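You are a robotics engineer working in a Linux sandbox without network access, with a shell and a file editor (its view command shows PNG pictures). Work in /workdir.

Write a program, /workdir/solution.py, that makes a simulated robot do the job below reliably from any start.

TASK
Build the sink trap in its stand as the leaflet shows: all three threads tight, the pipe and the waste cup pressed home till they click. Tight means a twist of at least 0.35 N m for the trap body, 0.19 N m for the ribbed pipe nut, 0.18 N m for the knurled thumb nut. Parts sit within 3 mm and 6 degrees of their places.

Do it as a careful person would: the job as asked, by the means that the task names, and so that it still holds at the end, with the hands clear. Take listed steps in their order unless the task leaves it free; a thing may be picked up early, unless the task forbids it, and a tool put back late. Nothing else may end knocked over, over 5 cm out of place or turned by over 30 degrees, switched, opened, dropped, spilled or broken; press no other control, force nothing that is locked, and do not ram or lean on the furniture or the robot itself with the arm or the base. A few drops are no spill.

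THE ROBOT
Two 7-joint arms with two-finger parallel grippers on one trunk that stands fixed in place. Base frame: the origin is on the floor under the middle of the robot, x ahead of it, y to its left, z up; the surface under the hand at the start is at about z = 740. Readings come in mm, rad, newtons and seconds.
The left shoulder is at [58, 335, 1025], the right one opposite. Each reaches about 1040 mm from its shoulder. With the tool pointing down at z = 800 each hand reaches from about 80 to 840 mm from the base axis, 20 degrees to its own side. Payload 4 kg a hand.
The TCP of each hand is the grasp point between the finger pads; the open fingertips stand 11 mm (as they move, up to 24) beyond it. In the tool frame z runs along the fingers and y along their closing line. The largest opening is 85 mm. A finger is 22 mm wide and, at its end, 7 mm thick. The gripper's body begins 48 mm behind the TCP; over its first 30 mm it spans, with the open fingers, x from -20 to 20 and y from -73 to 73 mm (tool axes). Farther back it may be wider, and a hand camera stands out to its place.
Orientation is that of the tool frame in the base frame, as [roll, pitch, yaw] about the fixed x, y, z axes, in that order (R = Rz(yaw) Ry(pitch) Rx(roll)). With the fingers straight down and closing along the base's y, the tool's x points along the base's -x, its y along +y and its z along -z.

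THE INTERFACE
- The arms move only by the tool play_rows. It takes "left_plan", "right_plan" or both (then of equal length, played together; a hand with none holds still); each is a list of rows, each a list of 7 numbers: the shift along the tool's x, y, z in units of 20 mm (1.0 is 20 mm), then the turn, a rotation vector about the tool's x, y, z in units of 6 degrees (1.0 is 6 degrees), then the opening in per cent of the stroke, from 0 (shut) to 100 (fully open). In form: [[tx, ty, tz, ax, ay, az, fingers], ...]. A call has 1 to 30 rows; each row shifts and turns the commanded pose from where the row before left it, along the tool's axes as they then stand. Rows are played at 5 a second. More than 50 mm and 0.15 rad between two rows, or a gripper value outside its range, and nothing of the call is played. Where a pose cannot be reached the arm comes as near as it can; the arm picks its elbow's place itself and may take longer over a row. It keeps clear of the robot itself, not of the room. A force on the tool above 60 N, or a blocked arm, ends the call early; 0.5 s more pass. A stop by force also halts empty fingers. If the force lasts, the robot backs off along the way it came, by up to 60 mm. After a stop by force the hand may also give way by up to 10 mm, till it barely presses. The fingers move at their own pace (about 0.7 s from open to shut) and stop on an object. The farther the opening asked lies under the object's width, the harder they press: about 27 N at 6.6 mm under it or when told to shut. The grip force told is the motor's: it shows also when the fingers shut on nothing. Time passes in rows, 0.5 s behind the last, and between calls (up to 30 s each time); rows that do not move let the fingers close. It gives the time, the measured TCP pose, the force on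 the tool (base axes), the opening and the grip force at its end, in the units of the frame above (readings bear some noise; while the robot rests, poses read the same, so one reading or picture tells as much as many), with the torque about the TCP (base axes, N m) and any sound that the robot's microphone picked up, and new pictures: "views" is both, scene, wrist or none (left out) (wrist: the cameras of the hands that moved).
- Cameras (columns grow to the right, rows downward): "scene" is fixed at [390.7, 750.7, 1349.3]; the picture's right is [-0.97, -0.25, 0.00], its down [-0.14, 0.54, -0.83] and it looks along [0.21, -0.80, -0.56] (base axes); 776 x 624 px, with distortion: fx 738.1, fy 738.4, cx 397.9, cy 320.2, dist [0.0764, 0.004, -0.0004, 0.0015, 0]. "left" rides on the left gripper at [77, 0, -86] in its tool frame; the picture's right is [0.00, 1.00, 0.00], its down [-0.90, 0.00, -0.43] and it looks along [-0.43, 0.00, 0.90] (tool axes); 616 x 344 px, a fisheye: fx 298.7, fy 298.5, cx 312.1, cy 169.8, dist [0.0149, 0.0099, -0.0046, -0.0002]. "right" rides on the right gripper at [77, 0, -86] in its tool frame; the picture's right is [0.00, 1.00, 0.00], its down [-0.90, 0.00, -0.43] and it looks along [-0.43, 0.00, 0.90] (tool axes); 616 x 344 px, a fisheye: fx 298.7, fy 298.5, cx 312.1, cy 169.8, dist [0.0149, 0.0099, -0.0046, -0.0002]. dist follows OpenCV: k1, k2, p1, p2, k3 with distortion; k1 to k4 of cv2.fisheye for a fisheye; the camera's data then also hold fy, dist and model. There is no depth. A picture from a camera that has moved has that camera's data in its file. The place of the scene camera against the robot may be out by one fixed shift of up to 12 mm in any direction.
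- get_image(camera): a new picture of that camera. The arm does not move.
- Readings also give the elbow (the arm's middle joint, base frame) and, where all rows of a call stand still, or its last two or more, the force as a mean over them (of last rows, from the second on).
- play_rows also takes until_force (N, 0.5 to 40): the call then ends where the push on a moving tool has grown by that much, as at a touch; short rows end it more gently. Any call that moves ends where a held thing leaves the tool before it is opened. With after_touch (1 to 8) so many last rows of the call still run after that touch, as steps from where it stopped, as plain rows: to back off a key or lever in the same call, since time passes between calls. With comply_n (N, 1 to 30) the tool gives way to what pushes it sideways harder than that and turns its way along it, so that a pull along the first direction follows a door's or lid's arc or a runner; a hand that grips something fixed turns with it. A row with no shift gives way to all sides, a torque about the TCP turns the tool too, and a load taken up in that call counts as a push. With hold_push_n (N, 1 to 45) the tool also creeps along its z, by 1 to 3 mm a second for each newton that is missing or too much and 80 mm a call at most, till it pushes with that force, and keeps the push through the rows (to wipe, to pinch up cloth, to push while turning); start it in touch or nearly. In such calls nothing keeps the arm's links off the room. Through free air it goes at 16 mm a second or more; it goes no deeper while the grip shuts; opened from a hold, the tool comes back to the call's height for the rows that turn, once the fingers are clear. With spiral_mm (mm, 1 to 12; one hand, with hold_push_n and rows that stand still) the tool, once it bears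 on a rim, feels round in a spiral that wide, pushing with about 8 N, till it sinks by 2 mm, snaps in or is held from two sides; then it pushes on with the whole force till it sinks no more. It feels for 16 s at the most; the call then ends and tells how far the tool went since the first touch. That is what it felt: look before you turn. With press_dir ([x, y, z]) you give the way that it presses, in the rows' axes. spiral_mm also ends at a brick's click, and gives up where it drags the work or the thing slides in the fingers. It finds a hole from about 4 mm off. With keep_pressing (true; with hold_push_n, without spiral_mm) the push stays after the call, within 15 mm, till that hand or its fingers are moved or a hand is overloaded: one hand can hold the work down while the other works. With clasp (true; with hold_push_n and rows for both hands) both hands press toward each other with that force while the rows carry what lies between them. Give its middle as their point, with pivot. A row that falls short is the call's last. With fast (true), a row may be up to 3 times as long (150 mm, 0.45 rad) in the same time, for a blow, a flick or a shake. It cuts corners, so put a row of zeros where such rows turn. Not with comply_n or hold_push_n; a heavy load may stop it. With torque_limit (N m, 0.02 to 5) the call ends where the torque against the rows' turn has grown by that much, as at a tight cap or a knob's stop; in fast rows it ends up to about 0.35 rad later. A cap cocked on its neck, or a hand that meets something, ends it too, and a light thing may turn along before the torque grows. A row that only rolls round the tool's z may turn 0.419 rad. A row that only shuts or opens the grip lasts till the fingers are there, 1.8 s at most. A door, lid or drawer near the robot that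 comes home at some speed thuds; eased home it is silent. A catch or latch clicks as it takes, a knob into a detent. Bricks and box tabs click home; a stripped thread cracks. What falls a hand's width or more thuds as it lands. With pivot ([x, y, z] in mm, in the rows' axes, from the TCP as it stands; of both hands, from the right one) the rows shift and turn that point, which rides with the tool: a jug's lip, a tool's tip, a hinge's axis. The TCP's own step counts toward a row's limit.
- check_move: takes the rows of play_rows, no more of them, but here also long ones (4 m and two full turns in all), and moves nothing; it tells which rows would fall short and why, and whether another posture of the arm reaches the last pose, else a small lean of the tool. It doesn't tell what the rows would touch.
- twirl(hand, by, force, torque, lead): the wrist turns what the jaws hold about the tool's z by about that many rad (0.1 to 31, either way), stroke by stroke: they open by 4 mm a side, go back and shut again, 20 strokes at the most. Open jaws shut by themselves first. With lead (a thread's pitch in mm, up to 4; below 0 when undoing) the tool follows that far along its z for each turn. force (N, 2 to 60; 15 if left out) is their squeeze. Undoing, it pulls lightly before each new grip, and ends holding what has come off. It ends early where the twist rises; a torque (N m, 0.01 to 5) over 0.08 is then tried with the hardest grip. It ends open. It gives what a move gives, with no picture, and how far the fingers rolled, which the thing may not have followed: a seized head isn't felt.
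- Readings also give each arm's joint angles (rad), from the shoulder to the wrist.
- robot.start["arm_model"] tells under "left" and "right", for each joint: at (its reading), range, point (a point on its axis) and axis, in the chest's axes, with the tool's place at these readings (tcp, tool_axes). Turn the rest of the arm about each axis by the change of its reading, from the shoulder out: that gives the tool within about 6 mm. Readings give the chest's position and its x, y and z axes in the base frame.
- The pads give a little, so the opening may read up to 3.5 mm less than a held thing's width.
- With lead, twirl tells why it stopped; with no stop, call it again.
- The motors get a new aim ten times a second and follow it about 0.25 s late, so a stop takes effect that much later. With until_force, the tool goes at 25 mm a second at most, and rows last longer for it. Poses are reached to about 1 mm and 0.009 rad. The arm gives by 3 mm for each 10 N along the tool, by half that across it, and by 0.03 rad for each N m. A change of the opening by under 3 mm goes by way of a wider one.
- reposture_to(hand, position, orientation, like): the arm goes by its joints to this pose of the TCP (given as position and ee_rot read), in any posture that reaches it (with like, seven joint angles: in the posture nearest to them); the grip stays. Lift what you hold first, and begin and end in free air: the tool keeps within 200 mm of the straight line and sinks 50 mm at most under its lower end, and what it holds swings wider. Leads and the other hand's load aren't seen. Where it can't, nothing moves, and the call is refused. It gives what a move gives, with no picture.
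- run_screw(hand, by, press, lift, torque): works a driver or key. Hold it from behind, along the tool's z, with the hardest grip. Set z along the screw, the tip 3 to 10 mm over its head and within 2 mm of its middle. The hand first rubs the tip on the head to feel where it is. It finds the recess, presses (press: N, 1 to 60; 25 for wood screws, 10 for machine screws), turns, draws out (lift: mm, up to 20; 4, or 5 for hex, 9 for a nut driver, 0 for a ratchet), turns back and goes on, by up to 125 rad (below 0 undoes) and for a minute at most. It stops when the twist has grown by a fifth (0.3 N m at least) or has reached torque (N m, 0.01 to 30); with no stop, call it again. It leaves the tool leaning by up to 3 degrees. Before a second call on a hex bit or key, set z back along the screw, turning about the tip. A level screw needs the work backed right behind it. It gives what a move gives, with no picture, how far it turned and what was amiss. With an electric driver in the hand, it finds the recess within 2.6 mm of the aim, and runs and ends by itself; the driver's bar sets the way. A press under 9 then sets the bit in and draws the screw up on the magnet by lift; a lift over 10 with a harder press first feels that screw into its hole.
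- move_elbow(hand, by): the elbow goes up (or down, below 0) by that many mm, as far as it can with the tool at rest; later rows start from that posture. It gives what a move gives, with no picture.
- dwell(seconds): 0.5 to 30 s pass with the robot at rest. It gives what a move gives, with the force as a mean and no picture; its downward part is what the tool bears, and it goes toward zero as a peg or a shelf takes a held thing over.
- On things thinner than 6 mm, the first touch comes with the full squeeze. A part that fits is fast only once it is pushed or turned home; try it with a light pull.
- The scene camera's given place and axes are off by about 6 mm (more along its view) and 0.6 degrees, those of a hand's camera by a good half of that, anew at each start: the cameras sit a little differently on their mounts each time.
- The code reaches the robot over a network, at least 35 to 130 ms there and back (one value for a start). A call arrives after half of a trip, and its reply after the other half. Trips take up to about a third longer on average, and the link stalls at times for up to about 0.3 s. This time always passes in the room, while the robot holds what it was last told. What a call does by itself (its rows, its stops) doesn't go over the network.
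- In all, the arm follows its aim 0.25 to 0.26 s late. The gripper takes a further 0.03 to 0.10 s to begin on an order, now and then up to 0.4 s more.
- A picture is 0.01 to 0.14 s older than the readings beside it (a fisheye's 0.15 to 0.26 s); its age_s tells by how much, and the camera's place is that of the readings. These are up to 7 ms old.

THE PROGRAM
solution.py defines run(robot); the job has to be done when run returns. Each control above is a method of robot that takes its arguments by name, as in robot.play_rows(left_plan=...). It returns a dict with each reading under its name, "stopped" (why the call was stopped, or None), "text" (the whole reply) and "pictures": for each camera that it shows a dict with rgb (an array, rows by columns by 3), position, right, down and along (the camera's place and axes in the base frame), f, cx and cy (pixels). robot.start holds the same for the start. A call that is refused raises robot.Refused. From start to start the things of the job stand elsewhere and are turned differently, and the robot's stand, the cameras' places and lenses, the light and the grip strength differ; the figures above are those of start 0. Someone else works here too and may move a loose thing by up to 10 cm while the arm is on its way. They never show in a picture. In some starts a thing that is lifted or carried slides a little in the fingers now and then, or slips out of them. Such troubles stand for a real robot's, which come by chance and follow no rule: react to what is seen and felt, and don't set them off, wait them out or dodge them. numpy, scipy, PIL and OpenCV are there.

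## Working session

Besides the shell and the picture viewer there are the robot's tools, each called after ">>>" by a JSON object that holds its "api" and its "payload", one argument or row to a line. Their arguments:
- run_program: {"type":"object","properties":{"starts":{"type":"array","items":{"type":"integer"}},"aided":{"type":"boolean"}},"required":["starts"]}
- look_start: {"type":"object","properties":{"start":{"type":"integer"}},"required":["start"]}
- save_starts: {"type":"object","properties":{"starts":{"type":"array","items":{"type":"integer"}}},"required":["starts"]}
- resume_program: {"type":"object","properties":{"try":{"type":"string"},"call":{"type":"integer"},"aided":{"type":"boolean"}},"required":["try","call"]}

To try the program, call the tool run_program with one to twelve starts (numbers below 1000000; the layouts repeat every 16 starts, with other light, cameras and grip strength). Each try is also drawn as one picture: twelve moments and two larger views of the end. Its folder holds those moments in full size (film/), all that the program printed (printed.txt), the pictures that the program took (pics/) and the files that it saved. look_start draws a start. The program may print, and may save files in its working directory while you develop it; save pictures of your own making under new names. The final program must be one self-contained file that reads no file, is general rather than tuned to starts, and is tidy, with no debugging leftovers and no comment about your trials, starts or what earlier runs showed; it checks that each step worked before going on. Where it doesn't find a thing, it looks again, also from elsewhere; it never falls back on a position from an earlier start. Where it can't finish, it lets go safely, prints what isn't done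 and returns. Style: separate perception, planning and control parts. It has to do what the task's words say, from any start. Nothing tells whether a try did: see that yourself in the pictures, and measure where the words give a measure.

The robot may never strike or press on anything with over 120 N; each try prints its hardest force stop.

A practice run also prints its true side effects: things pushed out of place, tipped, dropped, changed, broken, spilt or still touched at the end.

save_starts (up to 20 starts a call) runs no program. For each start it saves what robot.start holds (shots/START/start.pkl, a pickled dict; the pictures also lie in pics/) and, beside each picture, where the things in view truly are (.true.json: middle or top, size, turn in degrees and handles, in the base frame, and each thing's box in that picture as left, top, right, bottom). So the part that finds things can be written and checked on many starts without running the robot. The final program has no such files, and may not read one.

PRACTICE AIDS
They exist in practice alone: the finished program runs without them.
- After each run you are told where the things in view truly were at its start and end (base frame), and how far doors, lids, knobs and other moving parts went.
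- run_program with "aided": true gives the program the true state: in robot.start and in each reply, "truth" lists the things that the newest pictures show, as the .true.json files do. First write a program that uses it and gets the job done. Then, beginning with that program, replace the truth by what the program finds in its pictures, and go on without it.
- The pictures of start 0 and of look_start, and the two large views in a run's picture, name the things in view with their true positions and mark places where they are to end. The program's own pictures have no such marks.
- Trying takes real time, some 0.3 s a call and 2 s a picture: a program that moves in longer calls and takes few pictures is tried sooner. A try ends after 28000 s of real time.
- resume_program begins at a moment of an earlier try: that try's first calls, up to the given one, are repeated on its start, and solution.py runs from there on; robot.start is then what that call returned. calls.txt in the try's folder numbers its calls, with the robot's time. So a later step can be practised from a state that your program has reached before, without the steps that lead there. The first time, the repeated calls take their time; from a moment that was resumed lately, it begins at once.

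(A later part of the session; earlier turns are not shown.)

```bash
cd /workdir; ls; ls src dev; cat dev/build.sh; cat src/a_head.py src/c_geom.py
```

```text
dev
lib.py
pics
runs
shots
solution.py
src
start0
w
dev:
base.py
build.sh
cam.py
col.py
data.py
e1.py
e10.py
e11.py
e12.py
e13.py
e14.py
e15.py
e16.py
e17.py
e18.py
e19.py
e2.py
e20.py
e21.py
e22.py
e23.py
e24.py
e25.py
e26.py
e27.py
e28.py
e3.py
e4.py
e5.py
e6.py
e7.py
e8.py
e9.py
handgeo.py
mont.py
pr.sh
room.py
shape.py

src:
a_head.py
c_geom.py
d_parts.py
e_view.py
f_find.py
g_plan.py
cd /workdir; cat src/[a-z]_*.py > lib.py
"""Builds the sink trap in its stand.

Parts of this file: the parts' shapes, geometry, perception, planning, control, the job.
Lengths are in mm, angles in degrees and forces in newtons, all in the base frame.
"""
import heapq
import itertools
from dataclasses import dataclass, field, replace
from functools import cache, cached_property

import cv2
import numpy as np
from scipy import ndimage
from scipy.optimize import linear_sum_assignment
from scipy.spatial.transform import Rotation

UP = np.array([0.0, 0.0, 1.0])


class Trouble(Exception):
    """A step did not come out as planned."""


# ---------------------------------------------------------------- geometry

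def unit(v):
    v = np.asarray(v, float)
    return v / np.maximum(np.linalg.norm(v, axis=-1, keepdims=True), 1e-9)


def turn(rotvec):
    """The rotation matrix of a rotation vector in degrees."""
    return cv2.Rodrigues(np.radians(np.asarray(rotvec, float)))[0]


def heading(angle):
    a = np.radians(angle)
    return np.stack([np.cos(a), np.sin(a), np.zeros_like(a)], -1)


def bearing(v):
    return float(np.degrees(np.arctan2(v[1], v[0])))


def wrap(angle, period=360.0):
    return (angle + period / 2) % period - period / 2


def angle_between(a, b):
    return float(np.degrees(np.arccos(np.clip(unit(a) @ unit(b), -1, 1))))


def swing(a, b):
    """The shortest rotation that takes direction a to direction b."""
    normal = np.cross(a, b)
    if np.linalg.norm(normal) < 1e-9:
        normal = np.cross(a, [1.0, 0.3, 0.0])
    return turn(unit(normal) * angle_between(a, b))


FINGERS_DOWN = np.diag([-1.0, 1.0, -1.0])


@dataclass(frozen=True)
class Pose:
    """A hand's pose: fingers down, turned by yaw (not wrapped), then leaned towards `lean`."""
    p: np.ndarray
    yaw: float
    lean: tuple = (0.0, 0.0)

    @cached_property
    def R(self):
        return turn([self.lean[1], -self.lean[0], 0]) @ turn(UP * self.yaw) @ FINGERS_DOWN

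    @staticmethod
    def of(p, R, near_yaw):
        lean = unit(R[:2, 2]) * angle_between(R[:, 2], -UP)
        flat = turn([lean[1], -lean[0], 0]).T @ R @ FINGERS_DOWN
        return Pose(np.array(p, float), near_yaw + wrap(bearing(flat[:, 0]) - near_yaw), tuple(lean))

    def moved(self, shift):
        return replace(self, p=self.p + shift)

    def backed(self, distance):
        return self.moved(-self.R[:, 2] * distance)

    def at_height(self, z):
        return self.moved(UP * (z - self.p[2]))

    def towards(self, other, share):
        lean = np.add(self.lean, np.subtract(other.lean, self.lean) * share)
        return Pose(self.p + (other.p - self.p) * share, self.yaw + (other.yaw - self.yaw) * share, tuple(lean))


def finger_reach(opening):
    """How far the fingertips stand beyond the TCP: they swing forward as they close."""
    return 57.15 * np.sqrt(1 - ((opening / 2 - 5) / 57.15) ** 2) - 32.5



@dataclass(frozen=True)
class Place:
    """Where a thing is: the middle of its foot and its axes, z being the leaflet's up."""
    p: np.ndarray
    R: np.ndarray = field(default_factory=lambda: np.eye(3))

    @property
    def axis(self):
        return self.R[:, 2]

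    @property
    def tilt(self):
        return angle_between(self.axis, UP)

    @property
    def yaw(self):
        return bearing(self.R[:, 0])

    def at(self, height):
        return self.p + self.axis * height

    def moved(self, shift):
        return Place(self.p + shift, self.R)

    def turned(self, R, about):
        return Place(about + R @ (self.p - about), R @ self.R)


def from_frame(frame, points):
    return np.asarray(points, float) @ frame.R.T + frame.p


def into_frame(frame, points):
    return (np.asarray(points, float) - frame.p) @ frame.R


def carried_by(frame, place):
    return Place(from_frame(frame, place.p), frame.R @ place.R)


def relative_to(frame, place):
    return Place(into_frame(frame, place.p), frame.R.T @ place.R)


class Lathe:
    """A solid of revolution. Its profile, (radius, height), runs up the outside and down the inside."""
    GRAIN, BORDER = 0.25, 12.0

    def __init__(self, profile, frame=None, band=()):
        self.profile = np.array(profile, float)
        self.frame = frame or Place(np.zeros(3))
        self.band = band
        self.high = self.profile.max(0) + self.BORDER
        self.low = np.array([0.0, self.profile[:, 1].min() - self.BORDER])
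        solid = np.zeros(np.rint((self.high - self.low) / self.GRAIN).astype(int)[::-1] + 1, np.uint8)
        cv2.fillPoly(solid, [np.rint((self.profile - self.low) / self.GRAIN * 16).astype(np.int32)], 1, shift=4)
        outside, inside = (ndimage.distance_transform_edt(solid == v) for v in (0, 1))
        self.field = (outside - np.maximum(inside - 1, 0)) * self.GRAIN

    def distance(self, points):
        q = into_frame(self.frame, points)
        flat = np.stack([np.hypot(q[..., 0], q[..., 1]), q[..., 2]], -1)
        near = np.clip(flat, self.low, self.high)
        cell = np.rint((near - self.low) / self.GRAIN).astype(int)
        return self.field[cell[..., 1], cell[..., 0]] + np.linalg.norm(flat - near, axis=-1)

    def edges(self, eye, spacing):
        """The rims and the outline as seen from `eye`: points, steps along them, and the way out of the solid."""
        eye, found = into_frame(self.frame, eye), []
        sides = np.roll(self.profile, -1, 0) - self.profile
        faces = unit(sides)[:, ::-1] * [1, -1]
        for (r, h), below, above in zip(self.profile, np.roll(faces, 1, 0), faces):
            a = np.linspace(0, 360, int(2 * np.pi * r / spacing), endpoint=False)
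            sight = np.stack([heading(a) @ eye - r, np.full(len(a), eye[2] - h)], 1)
            outline = (sight @ below) * (sight @ above) < 0
            out = (heading(a) * (below + above)[0] + UP * (below + above)[1]) * outline[:, None]
            rim = np.stack([heading(a) * r + UP * h, heading(a + 90), out], 1)
            found.append(rim[outline | (below @ above < 0.4)])
        for (r, h), inward in zip(self.band, (UP, -UP)):
            a = np.linspace(0, 360, int(2 * np.pi * r / spacing), endpoint=False)
            found.append(np.stack([heading(a) * r + UP * h, heading(a + 90), np.tile(inward, (len(a), 1))], 1))
        for start, side, (out, up) in zip(self.profile, sides, faces):
            cosine = (out * start[0] + up * (start[1] - eye[2])) / max(out * np.hypot(*eye[:2]), 1e-6)
            if out > 0.1 and abs(cosine) < 0.98:
                count = int(np.linalg.norm(side) / spacing)
                line = np.array([[start + side * (k + 0.5) / count, unit(side), (out, up)] for k in range(count)])
                for a in bearing(eye) + np.degrees(np.arccos(cosine)) * np.array([-1, 1]):
                    found.append(line.reshape(-1, 3, 2) @ np.array([heading(a), UP]))
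        points, along, out = np.vstack(found).swapaxes(0, 1)
        return from_frame(self.frame, points), along @ self.frame.R.T * spacing, out @ self.frame.R.T

    def circle(self, radius, height):
        return from_frame(self.frame, heading(np.arange(0, 360, 15)) * radius + UP * height)

    @cached_property
    def hulls(self):
        """Convex sets of points whose pictures together cover the outline."""
        return [np.vstack([self.circle(*a), self.circle(*b)])
                for a, b in zip(self.profile, self.profile[1:]) if b[1] > a[1]]

    @cached_property
    def bore(self):
        """The two ends of the hole that goes right through, if there is one."""
        top = self.profile[self.profile[:, 1] == self.profile[:, 1].max()][-1]
        return [self.circle(*top), self.circle(*self.profile[-1])] if self.profile[:, 0].min() > 0 else []


class Block:
    """A box between two corners."""
    bore = ()

    def __init__(self, low, high):
        self.middle, self.half = np.add(low, high) / 2, np.abs(np.subtract(high, low)) / 2

    def distance(self, points):
        gap = np.abs(points - self.middle) - self.half
        return np.linalg.norm(np.maximum(gap, 0), axis=-1) + np.minimum(gap.max(-1), 0)

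    def edges(self, eye, spacing):
        """The level edges, short of the rounded corners."""
        points, tangents = [], []
        for k, side, top in itertools.product((0, 1), (-1, 1), (-1, 1)):
            along = np.eye(3)[k]
            steps = np.arange(12 - self.half[k], self.half[k] - 12, 1.5 * spacing)
            points.append(self.middle + self.half * (side * np.eye(3)[1 - k] + top * UP) + np.outer(steps, along))
            tangents.append(np.tile(along, (len(steps), 1)))
        return np.vstack(points), np.vstack(tangents) * spacing, np.vstack(tangents) * 0

    def skin(self, spacing):
        counts = np.ceil(2 * self.half / spacing).astype(int) + 1
        grid = np.stack(np.meshgrid(*(np.linspace(-1, 1, n) for n in counts)), -1).reshape(-1, 3)
        return self.middle + self.half * grid[np.abs(grid).max(1) > 0.999]

    @cached_property
    def hulls(self):
        return [self.skin(40)]
```

```bash
cd /workdir; cat src/d_parts.py src/e_view.py
```

```text
# ---------------------------------------------------------------- the parts and the hand

@dataclass(frozen=True, eq=False)
class Part:
    name: str
    colour: str
    pieces: tuple

    @cached_property
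    def height(self):
        return self.skin[:, 2].max()

    @cached_property
    def radius(self):
        return self.pieces[0].profile[:, 0].max()

    def distance(self, place, points):
        local = into_frame(place, points)
        return np.min([piece.distance(local) for piece in self.pieces], 0)

    @property
    def round(self):
        return self not in (STAND, BODY)

    @property
    def is_seal(self):
        return self.height < 8

    @cached_property
    def skin(self):
        return np.unique(np.vstack([hull for piece in self.pieces for hull in piece.hulls]).round(3), axis=0)

    @cached_property
    def span(self):
        """How far it reaches from its middle."""
        return np.linalg.norm(self.skin - UP * self.height / 2, axis=1).max()

    def middle(self, place):
        return place.at(self.height / 2)

    def lowest(self, place):
        return from_frame(place, self.skin)[:, 2].min()

    def highest(self, place):
        return from_frame(place, self.skin)[:, 2].max()


OUTLET = Place(np.array([0.0, 0.0, 31.0]), turn([0, 90, 0]))
STAND = Part("stand", "brown", (
    Lathe([(41, 20), (41, 42.5), (39.5, 44), (28.5, 44), (27.5, 20)]), Block((-75, -65, 0), (75, 65, 20))))
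BOWL = Part("bowl", "white", (
    Lathe([(0, 0), (24, 0), (27, 3), (27, 41), (29.7, 46), (29.7, 50), (23.7, 50), (23.7, 62), (20.4, 62),
           (20.4, 5), (0, 5)]),))
BOWL_SEAL = Part("bowl seal", "black", (
    Lathe([(27, 0), (28.3, 0.6), (28.9, 2), (28.3, 3.5), (26.8, 4), (25.1, 3.5), (24.5, 2), (25.1, 0.6)]),))
BODY = Part("trap body", "white", (
    Lathe([(28.6, 0), (28.6, 50.5), (24, 56.2), (19.2, 56.2), (19.2, 68), (16.6, 68), (16.6, 43), (25, 43), (25, 0)]),
    Lathe([(16, 22), (16, 49.5), (13.5, 49.5), (13.5, 22)], OUTLET)))
PIPE = Part("inlet pipe", "white", (
    Lathe([(15.5, 0), (15.5, 78), (13.3, 78), (13.3, 0)], band=[(15.8, 68), (15.8, 70.4)]),))
PIPE_SEAL = Part("pipe seal", "red", (Lathe([(19.4, 0), (19.4, 5), (18.6, 6), (16.5, 6), (16.5, 0)]),))
PIPE_NUT = Part("pipe nut", "white", (
    Lathe([(24.5, 0), (24.5, 17.8), (23.2, 19.3), (16.3, 19.3), (16.3, 17.5), (20.8, 17.5), (20.8, 0)]),))
CUP = Part("waste cup", "grey", (
    Lathe([(19.4, 0), (19.4, 21.5), (28.6, 28.4), (28.6, 40.3), (21.8, 40.3), (21.8, 43), (19.9, 43), (19.9, 28),
           (15.7, 20), (15.7, 0)]),
    Lathe([(0, 25), (3, 25), (3, 47), (1.5, 48.5), (0, 48.5)])))
GASKET = Part("sink gasket", "blue", (
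    Lathe([(28.7, 0), (28.7, 4), (28.2, 4.5), (23.6, 4.5), (23.2, 4), (23.2, 0)]),))
FLANGE = Part("waste flange", "grey", (
    Lathe([(0, 0), (17, 0), (19.3, 12), (29.6, 12), (29.6, 13.6), (27.7, 15), (18.5, 15), (16.8, 12.5), (16, 1.8),
           (0, 1.8)]),))
THUMB_NUT = Part("thumb nut", "grey", (
    Lathe([(0, 0), (9.6, 0), (9.6, 3.5), (6.2, 7), (6.2, 14), (14.3, 19.5), (14.3, 29.2), (13, 31), (0, 31)]),))
DRYING_BOARD = Part("drying board", "green", (Block((-155, -410, 0), (155, 410, 7)),))
PARTS = (STAND, BOWL, BOWL_SEAL, BODY, PIPE, PIPE_SEAL, PIPE_NUT, CUP, GASKET, FLANGE, THUMB_NUT)
LYING = {CUP: 72, FLANGE: 45, THUMB_NUT: 84}


def finger_blocks(opening):
    """The moving parts of a hand, in the tool frame."""
    tip, inner = finger_reach(opening), opening / 2
    return [Block((-half, side * near, tip - back), (half, side * far, tip - front))
            for side in (-1, 1)
            for half, near, far, front, back in [(11, inner, inner + 8, 0, 18), (11, inner, inner + 14, 18, 40),
                                                 (14, inner - 1, inner + 26, 40, 56),
                                                 (20, inner / 2 + 2, inner / 2 + 50, 56, 85)]]


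HAND_BLOCKS = [Block((-38, -38, -230), (38, 38, -75)), Block((-52, -15, -118), (-33, 15, -75)),
               Block((38, -17, -135), (99, 17, -76)), Block((35, -48, -160), (77, 48, -135)),
               Block((-20, -62, -95), (20, 62, -60))]


@dataclass(frozen=True)
class Room:
    """The table with its drying board and the walls, placed by the board's middle, and the leaflet."""
    middle: np.ndarray
    leaflet: Place

    TABLE_Z, BOARD_Z, RIB_Z = 740.0, 747.0, 754.0
    BOARD = np.array([155.0, 410.0])
    TABLE = np.array([[-415.0, -595.0], [385.0, 595.0]])
    RIBS = {BOWL_SEAL: (50, 160), PIPE_SEAL: (90, -150), GASKET: (-5, -270)}
    LEAFLET = Block((0, -212, -200), (305, 212, 0))

    def ground(self, points):
        """The height of what things stand on."""
        flat = points[..., :2] - self.middle
        height = np.where((np.abs(flat) < self.BOARD).all(-1), self.BOARD_Z, self.TABLE_Z)
        for seal, rib in self.RIBS.items():
            height = np.where((np.abs(flat - rib) < (seal.radius + 5, 6)).all(-1), self.RIB_Z, height)
        return height

    def on_table(self, points, border=0):
        flat = points[..., :2] - self.middle
        return ((flat > self.TABLE[0] + border) & (flat < self.TABLE[1] - border)).all(-1)

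    def rest(self, part, R, middle):
        """The part, turned by R, lowered to the ground with its middle over a point."""
        place = Place(np.array([*middle[:2], 0.0]) - R[:, 2] * part.height / 2, R)
        skin = from_frame(place, part.skin)
        return place.moved(UP * (self.ground(skin) - skin[:, 2]).max())

    def distance(self, points):
        """How far points are from the leaflet and the walls."""
        flat = points[..., :2] - self.middle
        walls = np.minimum(flat[..., 1] - self.TABLE[0, 1], self.TABLE[1, 0] - flat[..., 0])
        return np.minimum(walls, self.LEAFLET.distance(into_frame(self.leaflet, points)))


# ---------------------------------------------------------------- perception: pictures

class Mount:
    """How a hand's camera really sits, against its given place: a shift and a turn in its own axes."""

    def __init__(self):
        self.set(np.zeros(6))

    def set(self, error):
        self.error, self.place = error, Place(error[:3], turn(error[3:]))


class View:
    """One picture of a hand's camera."""

    def __init__(self, picture, mount, tool, opening):
        self.rgb = np.asarray(picture["rgb"], np.uint8)
        axes = np.array([picture["right"], picture["down"], picture["along"]], float).T
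        self.given = Place(np.array(picture["position"], float), Rotation.from_matrix(axes).as_matrix())
        self.focal = np.array([picture["f"], picture.get("fy", picture["f"])], float)
        self.centre = np.array([picture["cx"], picture["cy"]], float)
        self.dist = np.array(picture["dist"], float)
        self.mount, self.tool, self.opening = mount, tool, opening
        self.size = np.array(self.rgb.shape[1::-1])

    @property
    def camera(self):
        return carried_by(self.given, self.mount.place)

    def bend(self, angle):
        k, square = self.dist, angle * angle
        return angle * (1 + square * (k[0] + square * (k[1] + square * (k[2] + square * k[3]))))

    def project(self, points):
        q = into_frame(self.camera, points)
        off = np.hypot(q[..., 0], q[..., 1]) + 1e-9
        bent = self.bend(np.minimum(np.arctan2(off, q[..., 2]), 1.45))
        return self.centre + self.focal * q[..., :2] * (bent / off)[..., None]

    def sample(self, image, pixels, smooth=True):
        """The image's values at these pixels, and zero outside it."""
        flat = np.asarray(pixels, np.float32).reshape(-1, 2)
        padded = np.pad(flat, ((0, -len(flat) % 512), (0, 0))).reshape(-1, 512, 2)
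        values = cv2.remap(image, padded, None, cv2.INTER_CUBIC if smooth else cv2.INTER_NEAREST)
        return values.reshape(-1, *image.shape[2:])[:len(flat)].reshape(pixels.shape[:-1] + image.shape[2:])

    def on_plane(self, frame):
        """Where the line of sight of every second pixel meets the frame's x-y plane, in that frame."""
        flat = (np.indices(self.size).T[::2, ::2] + 0.5 - self.centre) / self.focal
        table = np.linspace(0, 1.45, 200)
        angle = np.interp(np.linalg.norm(flat, axis=-1, keepdims=True), self.bend(table), table)
        camera = relative_to(frame, self.camera)
        rays = np.dstack([unit(flat) * np.sin(angle), np.cos(angle)]) @ camera.R.T
        return camera.p + rays * (camera.p[2] / np.maximum(-rays[..., 2:], 1e-3))

    def paint(self, hulls, frame):
        """The pixels covered by convex sets of points given in a frame."""
        mask = np.zeros(self.rgb.shape[:2], np.uint8)
        pixels = np.rint(self.project(from_frame(frame, np.vstack(hulls))) * 8).astype(np.int32)
        for corners in np.split(pixels, np.cumsum([len(hull) for hull in hulls])[:-1]):
            cv2.fillConvexPoly(mask, cv2.convexHull(corners), 1, shift=3)
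        return mask

    def outline(self, part, place):
        """The pixels that a part covers."""
        mask = np.zeros(self.rgb.shape[:2], np.uint8)
        for piece in part.pieces:
            solid = self.paint(piece.hulls, place)
            if piece.bore:
                solid[self.paint(piece.bore[:1], place) & self.paint(piece.bore[1:], place) > 0] = 0
            mask |= solid
        return mask

    @cached_property
    def usable(self):
        """1 where neither the hand's own fingers nor the lens's dark corners are in the way."""
        hidden = self.paint([block.skin(15) for block in finger_blocks(self.opening)], self.tool)
        rows, columns = np.indices(hidden.shape)
        hidden[np.hypot(columns - self.size[0] / 2, rows - self.size[1] / 2) > 0.53 * self.size[0]] = 1
        hidden[[0, -1]] = hidden[:, [0, -1]] = 1
        return 1 - cv2.dilate(hidden, np.ones((5, 5), np.uint8))

    @cached_property
    def tints(self):
        """How red, blue and bright each pixel is; the green board sets the white balance and the exposure."""
        light = np.log(cv2.GaussianBlur(self.rgb.astype(np.float32), (0, 0), 0.7) + 8)
        red, blue, bright = light[..., 0] - light[..., 1], light[..., 2] - light[..., 1], light[..., 1]
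        board = (red < -0.24) & (blue < -0.04) & (blue > -0.42) & (bright > 4)
        if board.sum() < 1500:
            return red - 0.02, blue + 0.05, bright - np.median(bright) + 0.2
        return (red - np.clip(np.median(red[board]) + 0.39, -0.1, 0.1),
                blue - np.clip(np.median(blue[board]) + 0.17, -0.15, 0.1), bright - np.median(bright[board]))

    def likeness(self, colour):
        """How much each pixel looks like the colour, from -1 to 1; 0 where it does not tell."""
        red, blue, bright = self.tints
        green, wood = -0.92 * red - 0.4 * blue, 0.55 * red - 0.83 * blue
        lit, tests = 1, {
            "green": [(green, 0.15, 0.3), (blue, 0.1, 0)],
            "blue": [(blue, 0.05, 0.3)],
            "red": [(red, 0.15, 0.5), (blue + 0.3 * red, -0.25, -0.05)],
            "brown": [(wood, 0.36, 0.52), (red, 0.1, 0.25)],
        }.get(colour)
        if colour == "black":
            groove = cv2.morphologyEx(bright, cv2.MORPH_BLACKHAT, np.ones((19, 19), np.uint8))
            tests = [(bright, -0.3, -0.6), (groove, 0.25, 0.65), (green, 0.42, 0.3)]
        elif tests is None:
            lit = np.clip((bright + 1.2) / 0.5, 0, 1)
            tests = [(green, 0.27, 0.13), (wood, 0.24, 0.12), (blue, 0.25, 0.15), (red, 0.4, 0.3)]
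            tests += {"white": [(np.maximum(bright, -0.6), -1, 0.3)],
                      "grey": [(np.minimum(bright, 0.6), 1.2, 0.2)]}.get(colour, [])
        return (np.minimum.reduce([ramp(*test) for test in tests]) * lit * self.usable).astype(np.float32)


def ramp(values, low, high):
    """-1 at `low` and 1 at `high`."""
    return np.clip((values - low) / (high - low), 0, 1) * 2 - 1


# ---------------------------------------------------------------- perception: fitting a shape to edges

STANDS_OUT_BY = {"white": (0, 0, 1), "black": (0, -1, 0), "red": (1, -1, 0), "blue": (0, -1, 1)}


@dataclass
class Edges:
    """Points on a model's edges, as a view shows them. Where `sided`, the normal points off the part."""
    points: np.ndarray
    pixels: np.ndarray
    normals: np.ndarray
    sided: np.ndarray
    weights: np.ndarray


def visible_edges(view, part, place, others=(), spacing=2.5):
    eye = view.camera.p
    found = [piece.edges(into_frame(place, eye), spacing) for piece in part.pieces]
    points, along, out = (np.vstack(column) @ place.R.T for column in zip(*found))
    points = points + place.p
    keep = view.sample(view.usable, view.project(points), smooth=False) > 0
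    steps = np.geomspace(0.8, 110, 45)[:, None]
    for thing, where in [(part, place), *others]:
        sight = points[keep, None] + steps * unit(eye - points[keep])[:, None]
        keep[keep] = thing.distance(where, sight).min(1, initial=1) > -0.2
    points, pixels = points[keep], view.project(points[keep])
    along = (view.project(points + along[keep] / 10) - pixels) * 10
    normals = unit(along)[:, ::-1] * [1, -1]
    outward = ((view.project(points + out[keep] / 10) - pixels) * normals).sum(1)
    return Edges(points, pixels, normals * np.where(outward < 0, -1, 1)[:, None], outward != 0,
                 np.minimum(np.linalg.norm(along, axis=1) / 3, 1))


def edge_peaks(view, edges, colour, reach):
    """Along each normal: the offsets (pixels) at which the picture has edges, and their strength, 0 to 1."""
    offsets = np.arange(-reach - 1.5, reach + 2, 0.5)
    line = edges.pixels[:, None] + offsets[:, None] * edges.normals[:, None]
    aside = edges.normals[:, None, ::-1] * [1.2, -1.2]
    shades = np.sqrt(sum(view.sample(view.rgb, line + k * aside).astype(float) for k in (-1, 0, 1)) / 3 + 25)
    change = shades[:, 2:] - shades[:, :-2]
    slope = np.linalg.norm(change, axis=-1)
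    before, here, after = slope[:, :-2], slope[:, 1:-1], slope[:, 2:]
    shift = np.clip((after - before) / np.maximum(4 * here - 2 * before - 2 * after, 1e-6), -0.5, 0.5)
    strength = np.where((here > before) & (here >= after), here ** 2 / (here ** 2 + 0.5 ** 2), 0)
    wrong_way = edges.sided[:, None] & (change[:, 1:-1] @ STANDS_OUT_BY.get(colour, (0, 0, 0)) > 0)
    return offsets[2:-2] + shift / 2, strength * np.where(wrong_way, 0.25, 1) * edges.weights[:, None]


def edge_rates(view, edges, about, axes):
    """How far each edge point moves along its normal for a shift (mm) and a turn (degrees) about a point."""
    pull = np.stack([((view.project(edges.points + d) - edges.pixels) * edges.normals).sum(1) / 0.05
                     for d in np.eye(3) * 0.05], 1)
    return np.hstack([pull @ axes, np.radians(np.cross(edges.points - about, pull)) @ axes])


def agreement(offsets, strength, expected, width):
    return strength * np.exp(-0.5 * ((offsets - expected[..., None]) / width) ** 2)


def best_guess(offsets, strength, rates, spread, count=2500):
    """The one of many trial moves that puts most of the model's edges on edges of the picture."""
    reach, some = offsets.shape[1] / 4, slice(None, None, 1 + len(rates) // 400)
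    table, rates = ndimage.maximum_filter1d(strength[some], 3, axis=1), rates[some]
    table = np.pad(ndimage.gaussian_filter1d(table, 1.5, axis=1), ((0, 0), (1, 1))).astype(np.float32)
    chance, best = np.random.default_rng(0), np.zeros(len(spread))
    for scale in (1.0, 0.4):
        trials = np.vstack([best, best + chance.normal(size=(count, len(spread))) * spread * scale])
        cells = np.clip((trials @ rates.T + reach) * 2 + 1, 0, table.shape[1] - 1).astype(int)
        best = trials[table[np.arange(len(table)), cells].sum(1).argmax()]
    return best


@dataclass
class Fit:
    place: Place
    edges: float
    length: float


def fit_edges(views, part, place, spread, others=(), axes=np.eye(3), mount=None, search=True):
    """Moves a part's model till its edges lie on those in the pictures.

    `spread` tells how far off the given place may be: mm along, then degrees about, the three `axes`.
    With `mount`, the error of that camera mount is fitted too.
    """
    spread = np.array([*spread, *([3, 3, 3, 0.4, 0.4, 0.4] if mount else [])], float)
    moved = np.concatenate([np.zeros(6), mount.error if mount else []])
    for reach, widths in [(16 if search else 6, (2.0, 1.5)), (6, (1.5, 1.2, 1.0)), (3, (0.9, 0.8, 0.7))]:
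        about, found = part.middle(place), []
        for view in views:
            edges = visible_edges(view, part, place, others)
            if len(edges.points):
                rates = edge_rates(view, edges, about, axes)
                if mount:
                    rates = np.hstack([rates, -edge_rates(view, edges, view.camera.p, view.camera.R)])
                found.append((*edge_peaks(view, edges, part.colour, reach), rates, edges.weights))
        if not found:
            return Fit(place, 0.0, 0)
        offsets, strength, rates, length = (np.concatenate(column) for column in zip(*found))
        step = best_guess(offsets, strength, rates, spread) if reach > 6 else np.zeros(len(spread))
        for width in np.repeat(widths, 2):
            weights = agreement(offsets, strength, rates @ step, width)
            total = weights.sum(1)
            aim = (weights * offsets).sum(1) / (total + 1e-9)
            weighted = rates.T * np.minimum(total, 1) * 0.3
            step = np.linalg.solve(weighted @ rates + np.diag(spread ** -2), weighted @ aim - moved / spread ** 2)
        place, moved = place.turned(turn(axes @ step[3:6]), about).moved(axes @ step[:3]), moved + step
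        if mount:
            mount.set(moved[6:])
    return Fit(place, agreement(offsets, strength, rates @ step, 0.8).max(1).sum() / length.sum(), length.sum())
```

```bash
cd /workdir; cat src/f_find.py
```

```text
# ---------------------------------------------------------------- perception: finding things on the table

def table_grid(low, high, step, z):
    xs, ys = (np.arange(a, b, step) for a, b in zip(low, high))
    return np.stack(np.broadcast_arrays(xs[:, None], ys, z), -1).astype(float)


def seen_as(views, colour, points):
    """From -1 to 1: whether the views show that colour at these points."""
    votes = sum(view.sample(view.likeness(colour), view.project(points), False) for view in views)
    return np.clip(votes, -1, 1)


def find_room(views):
    """Places the board and the leaflet, and takes the cameras' mounts roughly from the board's edges."""
    grid = table_grid((250, -750), (1050, 750), 2.5, Room.BOARD_Z)
    size = tuple(int(n) for n in Room.BOARD[::-1] * 2 / 2.5)
    cover = cv2.boxFilter(seen_as(views, "green", grid), -1, size, borderType=cv2.BORDER_CONSTANT)
    if cover.max() < 0.3:
        raise Trouble("the drying board is not in sight")
    rough = Place(np.array([*grid[np.unravel_index(cover.argmax(), cover.shape)][:2], Room.TABLE_Z]))
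    fits = [fit_edges([view for view in views if view.mount is mount], DRYING_BOARD, rough,
                      (3, 3, 0.5, 0.05, 0.05, 0.1), mount=mount) for mount in {view.mount for view in views}]
    middle = np.mean([fit.place.p for fit in fits], 0)
    return Room(middle[:2], find_leaflet(views, middle))


def find_leaflet(views, board):
    """The leaflet's sheet: pale just inside its lower edges, and not so just outside."""
    across, up = np.linspace(-200, 200, 21), np.linspace(10, 70, 7)
    inside = [(6, y, 0) for y in across] + [(x, y, 0) for x in up for y in (-206, 206)]
    outside = [(-4, y, 7) for y in across] + [(x, y, 0) for x in up for y in (-216, 216)]
    places = [Place(board + (x, y, 0), turn(UP * yaw) @ turn([0, -60, 0]))
              for x in range(170, 205, 5) for y in range(-200, 201, 5) for yaw in range(-6, 7, 2)]
    pale = seen_as(views, "pale", np.array([from_frame(place, inside + outside) for place in places]))
    return places[np.argmax(pale @ np.repeat([1, -1], len(inside)))]


class Evidence:
    """What some views say about where each colour is, leaving out all that is known to be something else."""

    def __init__(self, views, room, known=()):
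        self.views, self.room, self.open, self.made = views, room, [], {}
        for view in views:
            sheet = np.abs(view.on_plane(room.leaflet)[..., :2] - room.LEAFLET.middle[:2])
            bare = room.on_table(view.on_plane(Place(UP * room.TABLE_Z)), 8)
            bare &= ~(sheet < room.LEAFLET.half[:2] + 6).all(-1)
            bare = cv2.resize(bare.astype(np.uint8), tuple(view.size), interpolation=cv2.INTER_NEAREST)
            for part, place in known:
                bare &= view.outline(part, place) == 0
            self.open.append(bare)

    def maps(self, colour):
        if colour not in self.made:
            self.made[colour] = [np.minimum(view.likeness(colour), bare) for view, bare in zip(self.views, self.open)]
        return self.made[colour]

    def heat(self, colour, grid):
        """How well the views agree that something of this colour is just over the ground."""
        ground, layers = self.room.ground(grid), []
        for rise in (3, 12, 24):
            points = np.dstack([grid[..., :2], ground + rise])
            seen = np.array([view.sample(image, view.project(points))
                             for view, image in zip(self.views, self.maps(colour))])
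            layers.append(np.where(seen < 0, 2 * seen, seen).sum(0) / (np.abs(seen).sum(0) + 1))
        return cv2.GaussianBlur(np.max(layers, 0), (0, 0), 0.6)

    def match(self, part, turns, spot, radius):
        """For each way the part may be turned: the best place near the spot and the area (mm2) that it explains."""
        shifts = table_grid((-radius,) * 2, (radius + 1,) * 2, 2.0, 0).reshape(-1, 3)
        shifts = shifts[np.linalg.norm(shifts, axis=1) <= radius]
        maps, results = self.maps(part.colour), []
        for R in turns:
            place, total = self.room.rest(part, R, spot), np.zeros(len(shifts))
            for view, image in zip(self.views, maps):
                middle = part.middle(place)
                pixel = view.project(middle)
                if (pixel < -20).any() or (pixel > view.size + 20).any():
                    continue
                mask = view.outline(part, place)
                x, y, w, h = cv2.boundingRect(mask)
                moves = view.project(middle + shifts) - pixel
                pad = int(np.abs(moves).max()) + 2
                if w and h:
                    window = cv2.warpAffine(image, np.float32([[1, 0, pad - x], [0, 1, pad - y]]),
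                                            (w + 2 * pad, h + 2 * pad))
                    sums = cv2.matchTemplate(window, mask[y:y + h, x:x + w].astype(np.float32), cv2.TM_CCORR)
                    total += view.sample(sums, moves + pad) * pixel_size(view, middle) ** 2
            results.append((total.max(), self.room.rest(part, R, spot + shifts[total.argmax()])))
        return sorted(results, key=lambda result: -result[0])

    def cover(self, part, place):
        """The area that the part explains there, and what share of its outline that is."""
        area = whole = 0.0
        for view, image, bare in zip(self.views, self.maps(part.colour), self.open):
            mask = view.outline(part, place) > 0
            area += image[mask].sum() * pixel_size(view, place.p) ** 2
            whole += (view.usable * bare)[mask].sum() * pixel_size(view, place.p) ** 2
        return area, area / max(whole, 200)


def pixel_size(view, point):
    return np.linalg.norm(point - view.camera.p) / view.focal[0]


def resting_turns(part):
    """The ways in which a part can lie on the table."""
    if part is STAND:
        return [turn(UP * yaw) for yaw in range(0, 180, 12)]
    if part.is_seal:
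        return [np.eye(3)]
    rolls = [turn(UP * roll) for roll in (range(0, 360, 30) if part is BODY else [0])]
    turns = [turn([0, tilt, 0]) @ roll for tilt in (0, 180) for roll in rolls]
    tilt = LYING.get(part, 90)
    sides = [turn(UP * roll) for roll in ((75, 180, 285) if part is BODY else [0])]
    return turns + [turn(UP * yaw) @ turn([0, tilt, 0]) @ side for yaw in range(0, 360, 24) for side in sides]


@dataclass
class Sighting:
    place: Place
    area: float
    share: float
    edges: float

    @property
    def sure(self):
        return self.edges > 0.52 and self.share > 0.15

    @property
    def worth(self):
        return max(self.area, 0) * (0.25 + self.edges)


def settle(evidence, part, place, others=()):
    """Fits a part closely from a rough place."""
    tilt = 2 if part is STAND else 7
    fit = fit_edges(evidence.views, part, place, (2.5, 2.5, 2.5, tilt, tilt, 0.1 if part.round else 8), others)
    return Sighting(fit.place, *evidence.cover(part, fit.place), fit.edges)


def best_sighting(evidence, part, matches, others=(), tries=3):
    """The best of the closely fitted matches, trying some that differ in how the part lies."""
    tried = []
    for area, place in matches:
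        if len(tried) < tries and area > 0.6 * matches[0][0] and all(
                angle_between(place.axis, other.axis) > 40 for other in tried):
            tried.append(place)
    return max((settle(evidence, part, place, others) for place in tried or [matches[0][1]]),
               key=lambda sighting: sighting.worth)


def find_alike(evidence, parts, colour, grid):
    """Finds parts of one colour within a grid on the table; those not seen are left out."""
    heat, blobs = evidence.heat(colour, grid) * evidence.room.on_table(grid, 15), []
    while len(blobs) < len(parts) + 3 and heat.max() > (0.25 if colour == "pale" else 0.0):
        spot = grid[np.unravel_index(heat.argmax(), heat.shape)]
        matches = {part: evidence.match(part, resting_turns(part), spot, int(part.span)) for part in parts}
        likeliest = max(parts, key=lambda part: matches[part][0][0])
        area, place = matches[likeliest][0]
        blobs.append({part: best_sighting(evidence, part, rough) for part, rough in matches.items()
                      if rough[0][0] > max(0.7 * area, 50)})
        skin = (from_frame(place, likeliest.skin) - grid[0, 0])[:, 1::-1] / (grid[1, 0, 0] - grid[0, 0, 0])
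        taken = cv2.fillConvexPoly(np.zeros(heat.shape, np.uint8), cv2.convexHull(np.int32(skin)), 1)
        heat[(cv2.dilate(taken, np.ones((7, 7))) > 0) | (np.linalg.norm(grid - spot, axis=-1) < 12)] = -1
    worth = np.array([[blob[part].worth if part in blob else 0 for blob in blobs] for part in parts])
    return {parts[i]: blobs[k][parts[i]]
            for i, k in zip(*linear_sum_assignment(np.sqrt(worth), maximize=True)) if worth[i, k] > 0}


def find_parts(views, room, parts, known=()):
    """Finds these parts anywhere on the table, the large ones first so that they explain their pixels."""
    grid, found = table_grid(room.middle + room.TABLE[0], room.middle + room.TABLE[1], 4.0, 0), {}
    for colour in ("pale", "brown", "blue", "red", "black"):
        alike = [part for part in parts if colour == ("pale" if part.colour in ("white", "grey") else part.colour)]
        if alike:
            evidence = Evidence(views, room, [*known, *found.items()])
            seen = find_alike(evidence, alike, colour, grid)
            for part in alike: trace("  found", part.name, seen.get(part))  #dev
            found.update({part: sighting.place for part, sighting in seen.items() if sighting.sure})
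    return found


def find_again(views, room, part, place, others):
    """The part's exact place if it is still about there, else None. One that stands flat is set on the ground."""
    evidence, near = Evidence(views, room, others), neighbours(part, place, others)
    guesses = [place]
    if part in (PIPE, PIPE_NUT):
        guesses.append(place.turned(turn(place.R[:, 1] * 180), part.middle(place)))
    seen = max((settle(evidence, part, guess, near) for guess in guesses), key=lambda sighting: sighting.edges)
    trace("  again", part.name, seen)  #dev
    if not seen.sure or fit_edges(views[-1:], part, seen.place, [0.3] * 6, near, search=False).edges < 0.45:
        return None
    level = swing(seen.place.axis, UP if seen.place.tilt < 90 else -UP)
    flat = room.rest(part, level @ seen.place.R, part.middle(seen.place))
    if angle_between(flat.axis, seen.place.axis) < 4 and np.linalg.norm(flat.p - seen.place.p) < 3:
        fit = fit_edges(views, part, flat, (2, 2, 0.2, 0.2, 0.2, 0.1 if part.round else 2), near, search=False)
        if fit.edges > seen.edges - 0.04:
            return fit.place
    return seen.place


def neighbours(part, place, others):
    return [(other, where) for other, where in others
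            if np.linalg.norm(other.middle(where) - part.middle(place)) < other.span + part.span + 30]


def find_in_hand(view, part, hold):
    """Where a held part really is in the tool's frame, or None if it is not seen there."""
    if part.is_seal:
        return find_held_seal(view, part, hold)
    spread = (2.5, 0.4, 2.5, 0.7, 5, 0.1 if part.round else 3)
    fit = fit_edges([view], part, carried_by(view.tool, hold), spread, axes=view.tool.R)
    if fit.edges < 0.5:
        fit = max((fit_edges([view], part, carried_by(view.tool, guess), spread, axes=view.tool.R)
                   for guess in slid(part, hold)), key=lambda other: other.edges)
    trace("  in hand", part.name, relative_to(view.tool, fit.place).p - hold.p, np.degrees(Rotation.from_matrix(relative_to(view.tool, fit.place).R @ hold.R.T).as_rotvec()), "edges %.2f" % fit.edges)  #dev
    return relative_to(view.tool, fit.place) if fit.edges > 0.42 else None


def slid(part, hold):
    """Ways in which a part may have shifted between the fingers."""
    return [hold.turned(turn([0, tip, 0]), part.middle(hold)).moved([x, 0, z])
            for x, z in [(0, 0), (6, 0), (-6, 0), (0, 6), (0, -6)] for tip in (0, -14, 14)]


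def find_held_seal(view, part, hold):
    """A squeezed seal is an oval; its two ends show how far it has slid across the fingers."""
    xs = np.arange(-60, 60, 0.25)
    line = [[part.middle(hold) + (x, y, -x * hold.axis[0] / hold.axis[2]) for y in (-1.5, 0, 1.5)] for x in xs]
    seen = view.sample(view.likeness(part.colour), view.project(from_frame(view.tool, line))).mean(1)
    seen = ndimage.gaussian_filter1d(seen, 8)
    score, slide, end = max((np.interp([slide - end, slide + end], xs, seen).sum(), slide, end)
                            for slide in np.arange(-12, 12, 0.25)
                            for end in np.arange(1.05, 1.45, 0.01) * part.radius)
    trace("  in hand", part.name, "score %.2f slide %.1f end %.1f" % (score, slide, end))  #dev
    return hold.moved([slide, 0, 0]) if score > 0.3 and abs(slide) > 1.2 else hold
```

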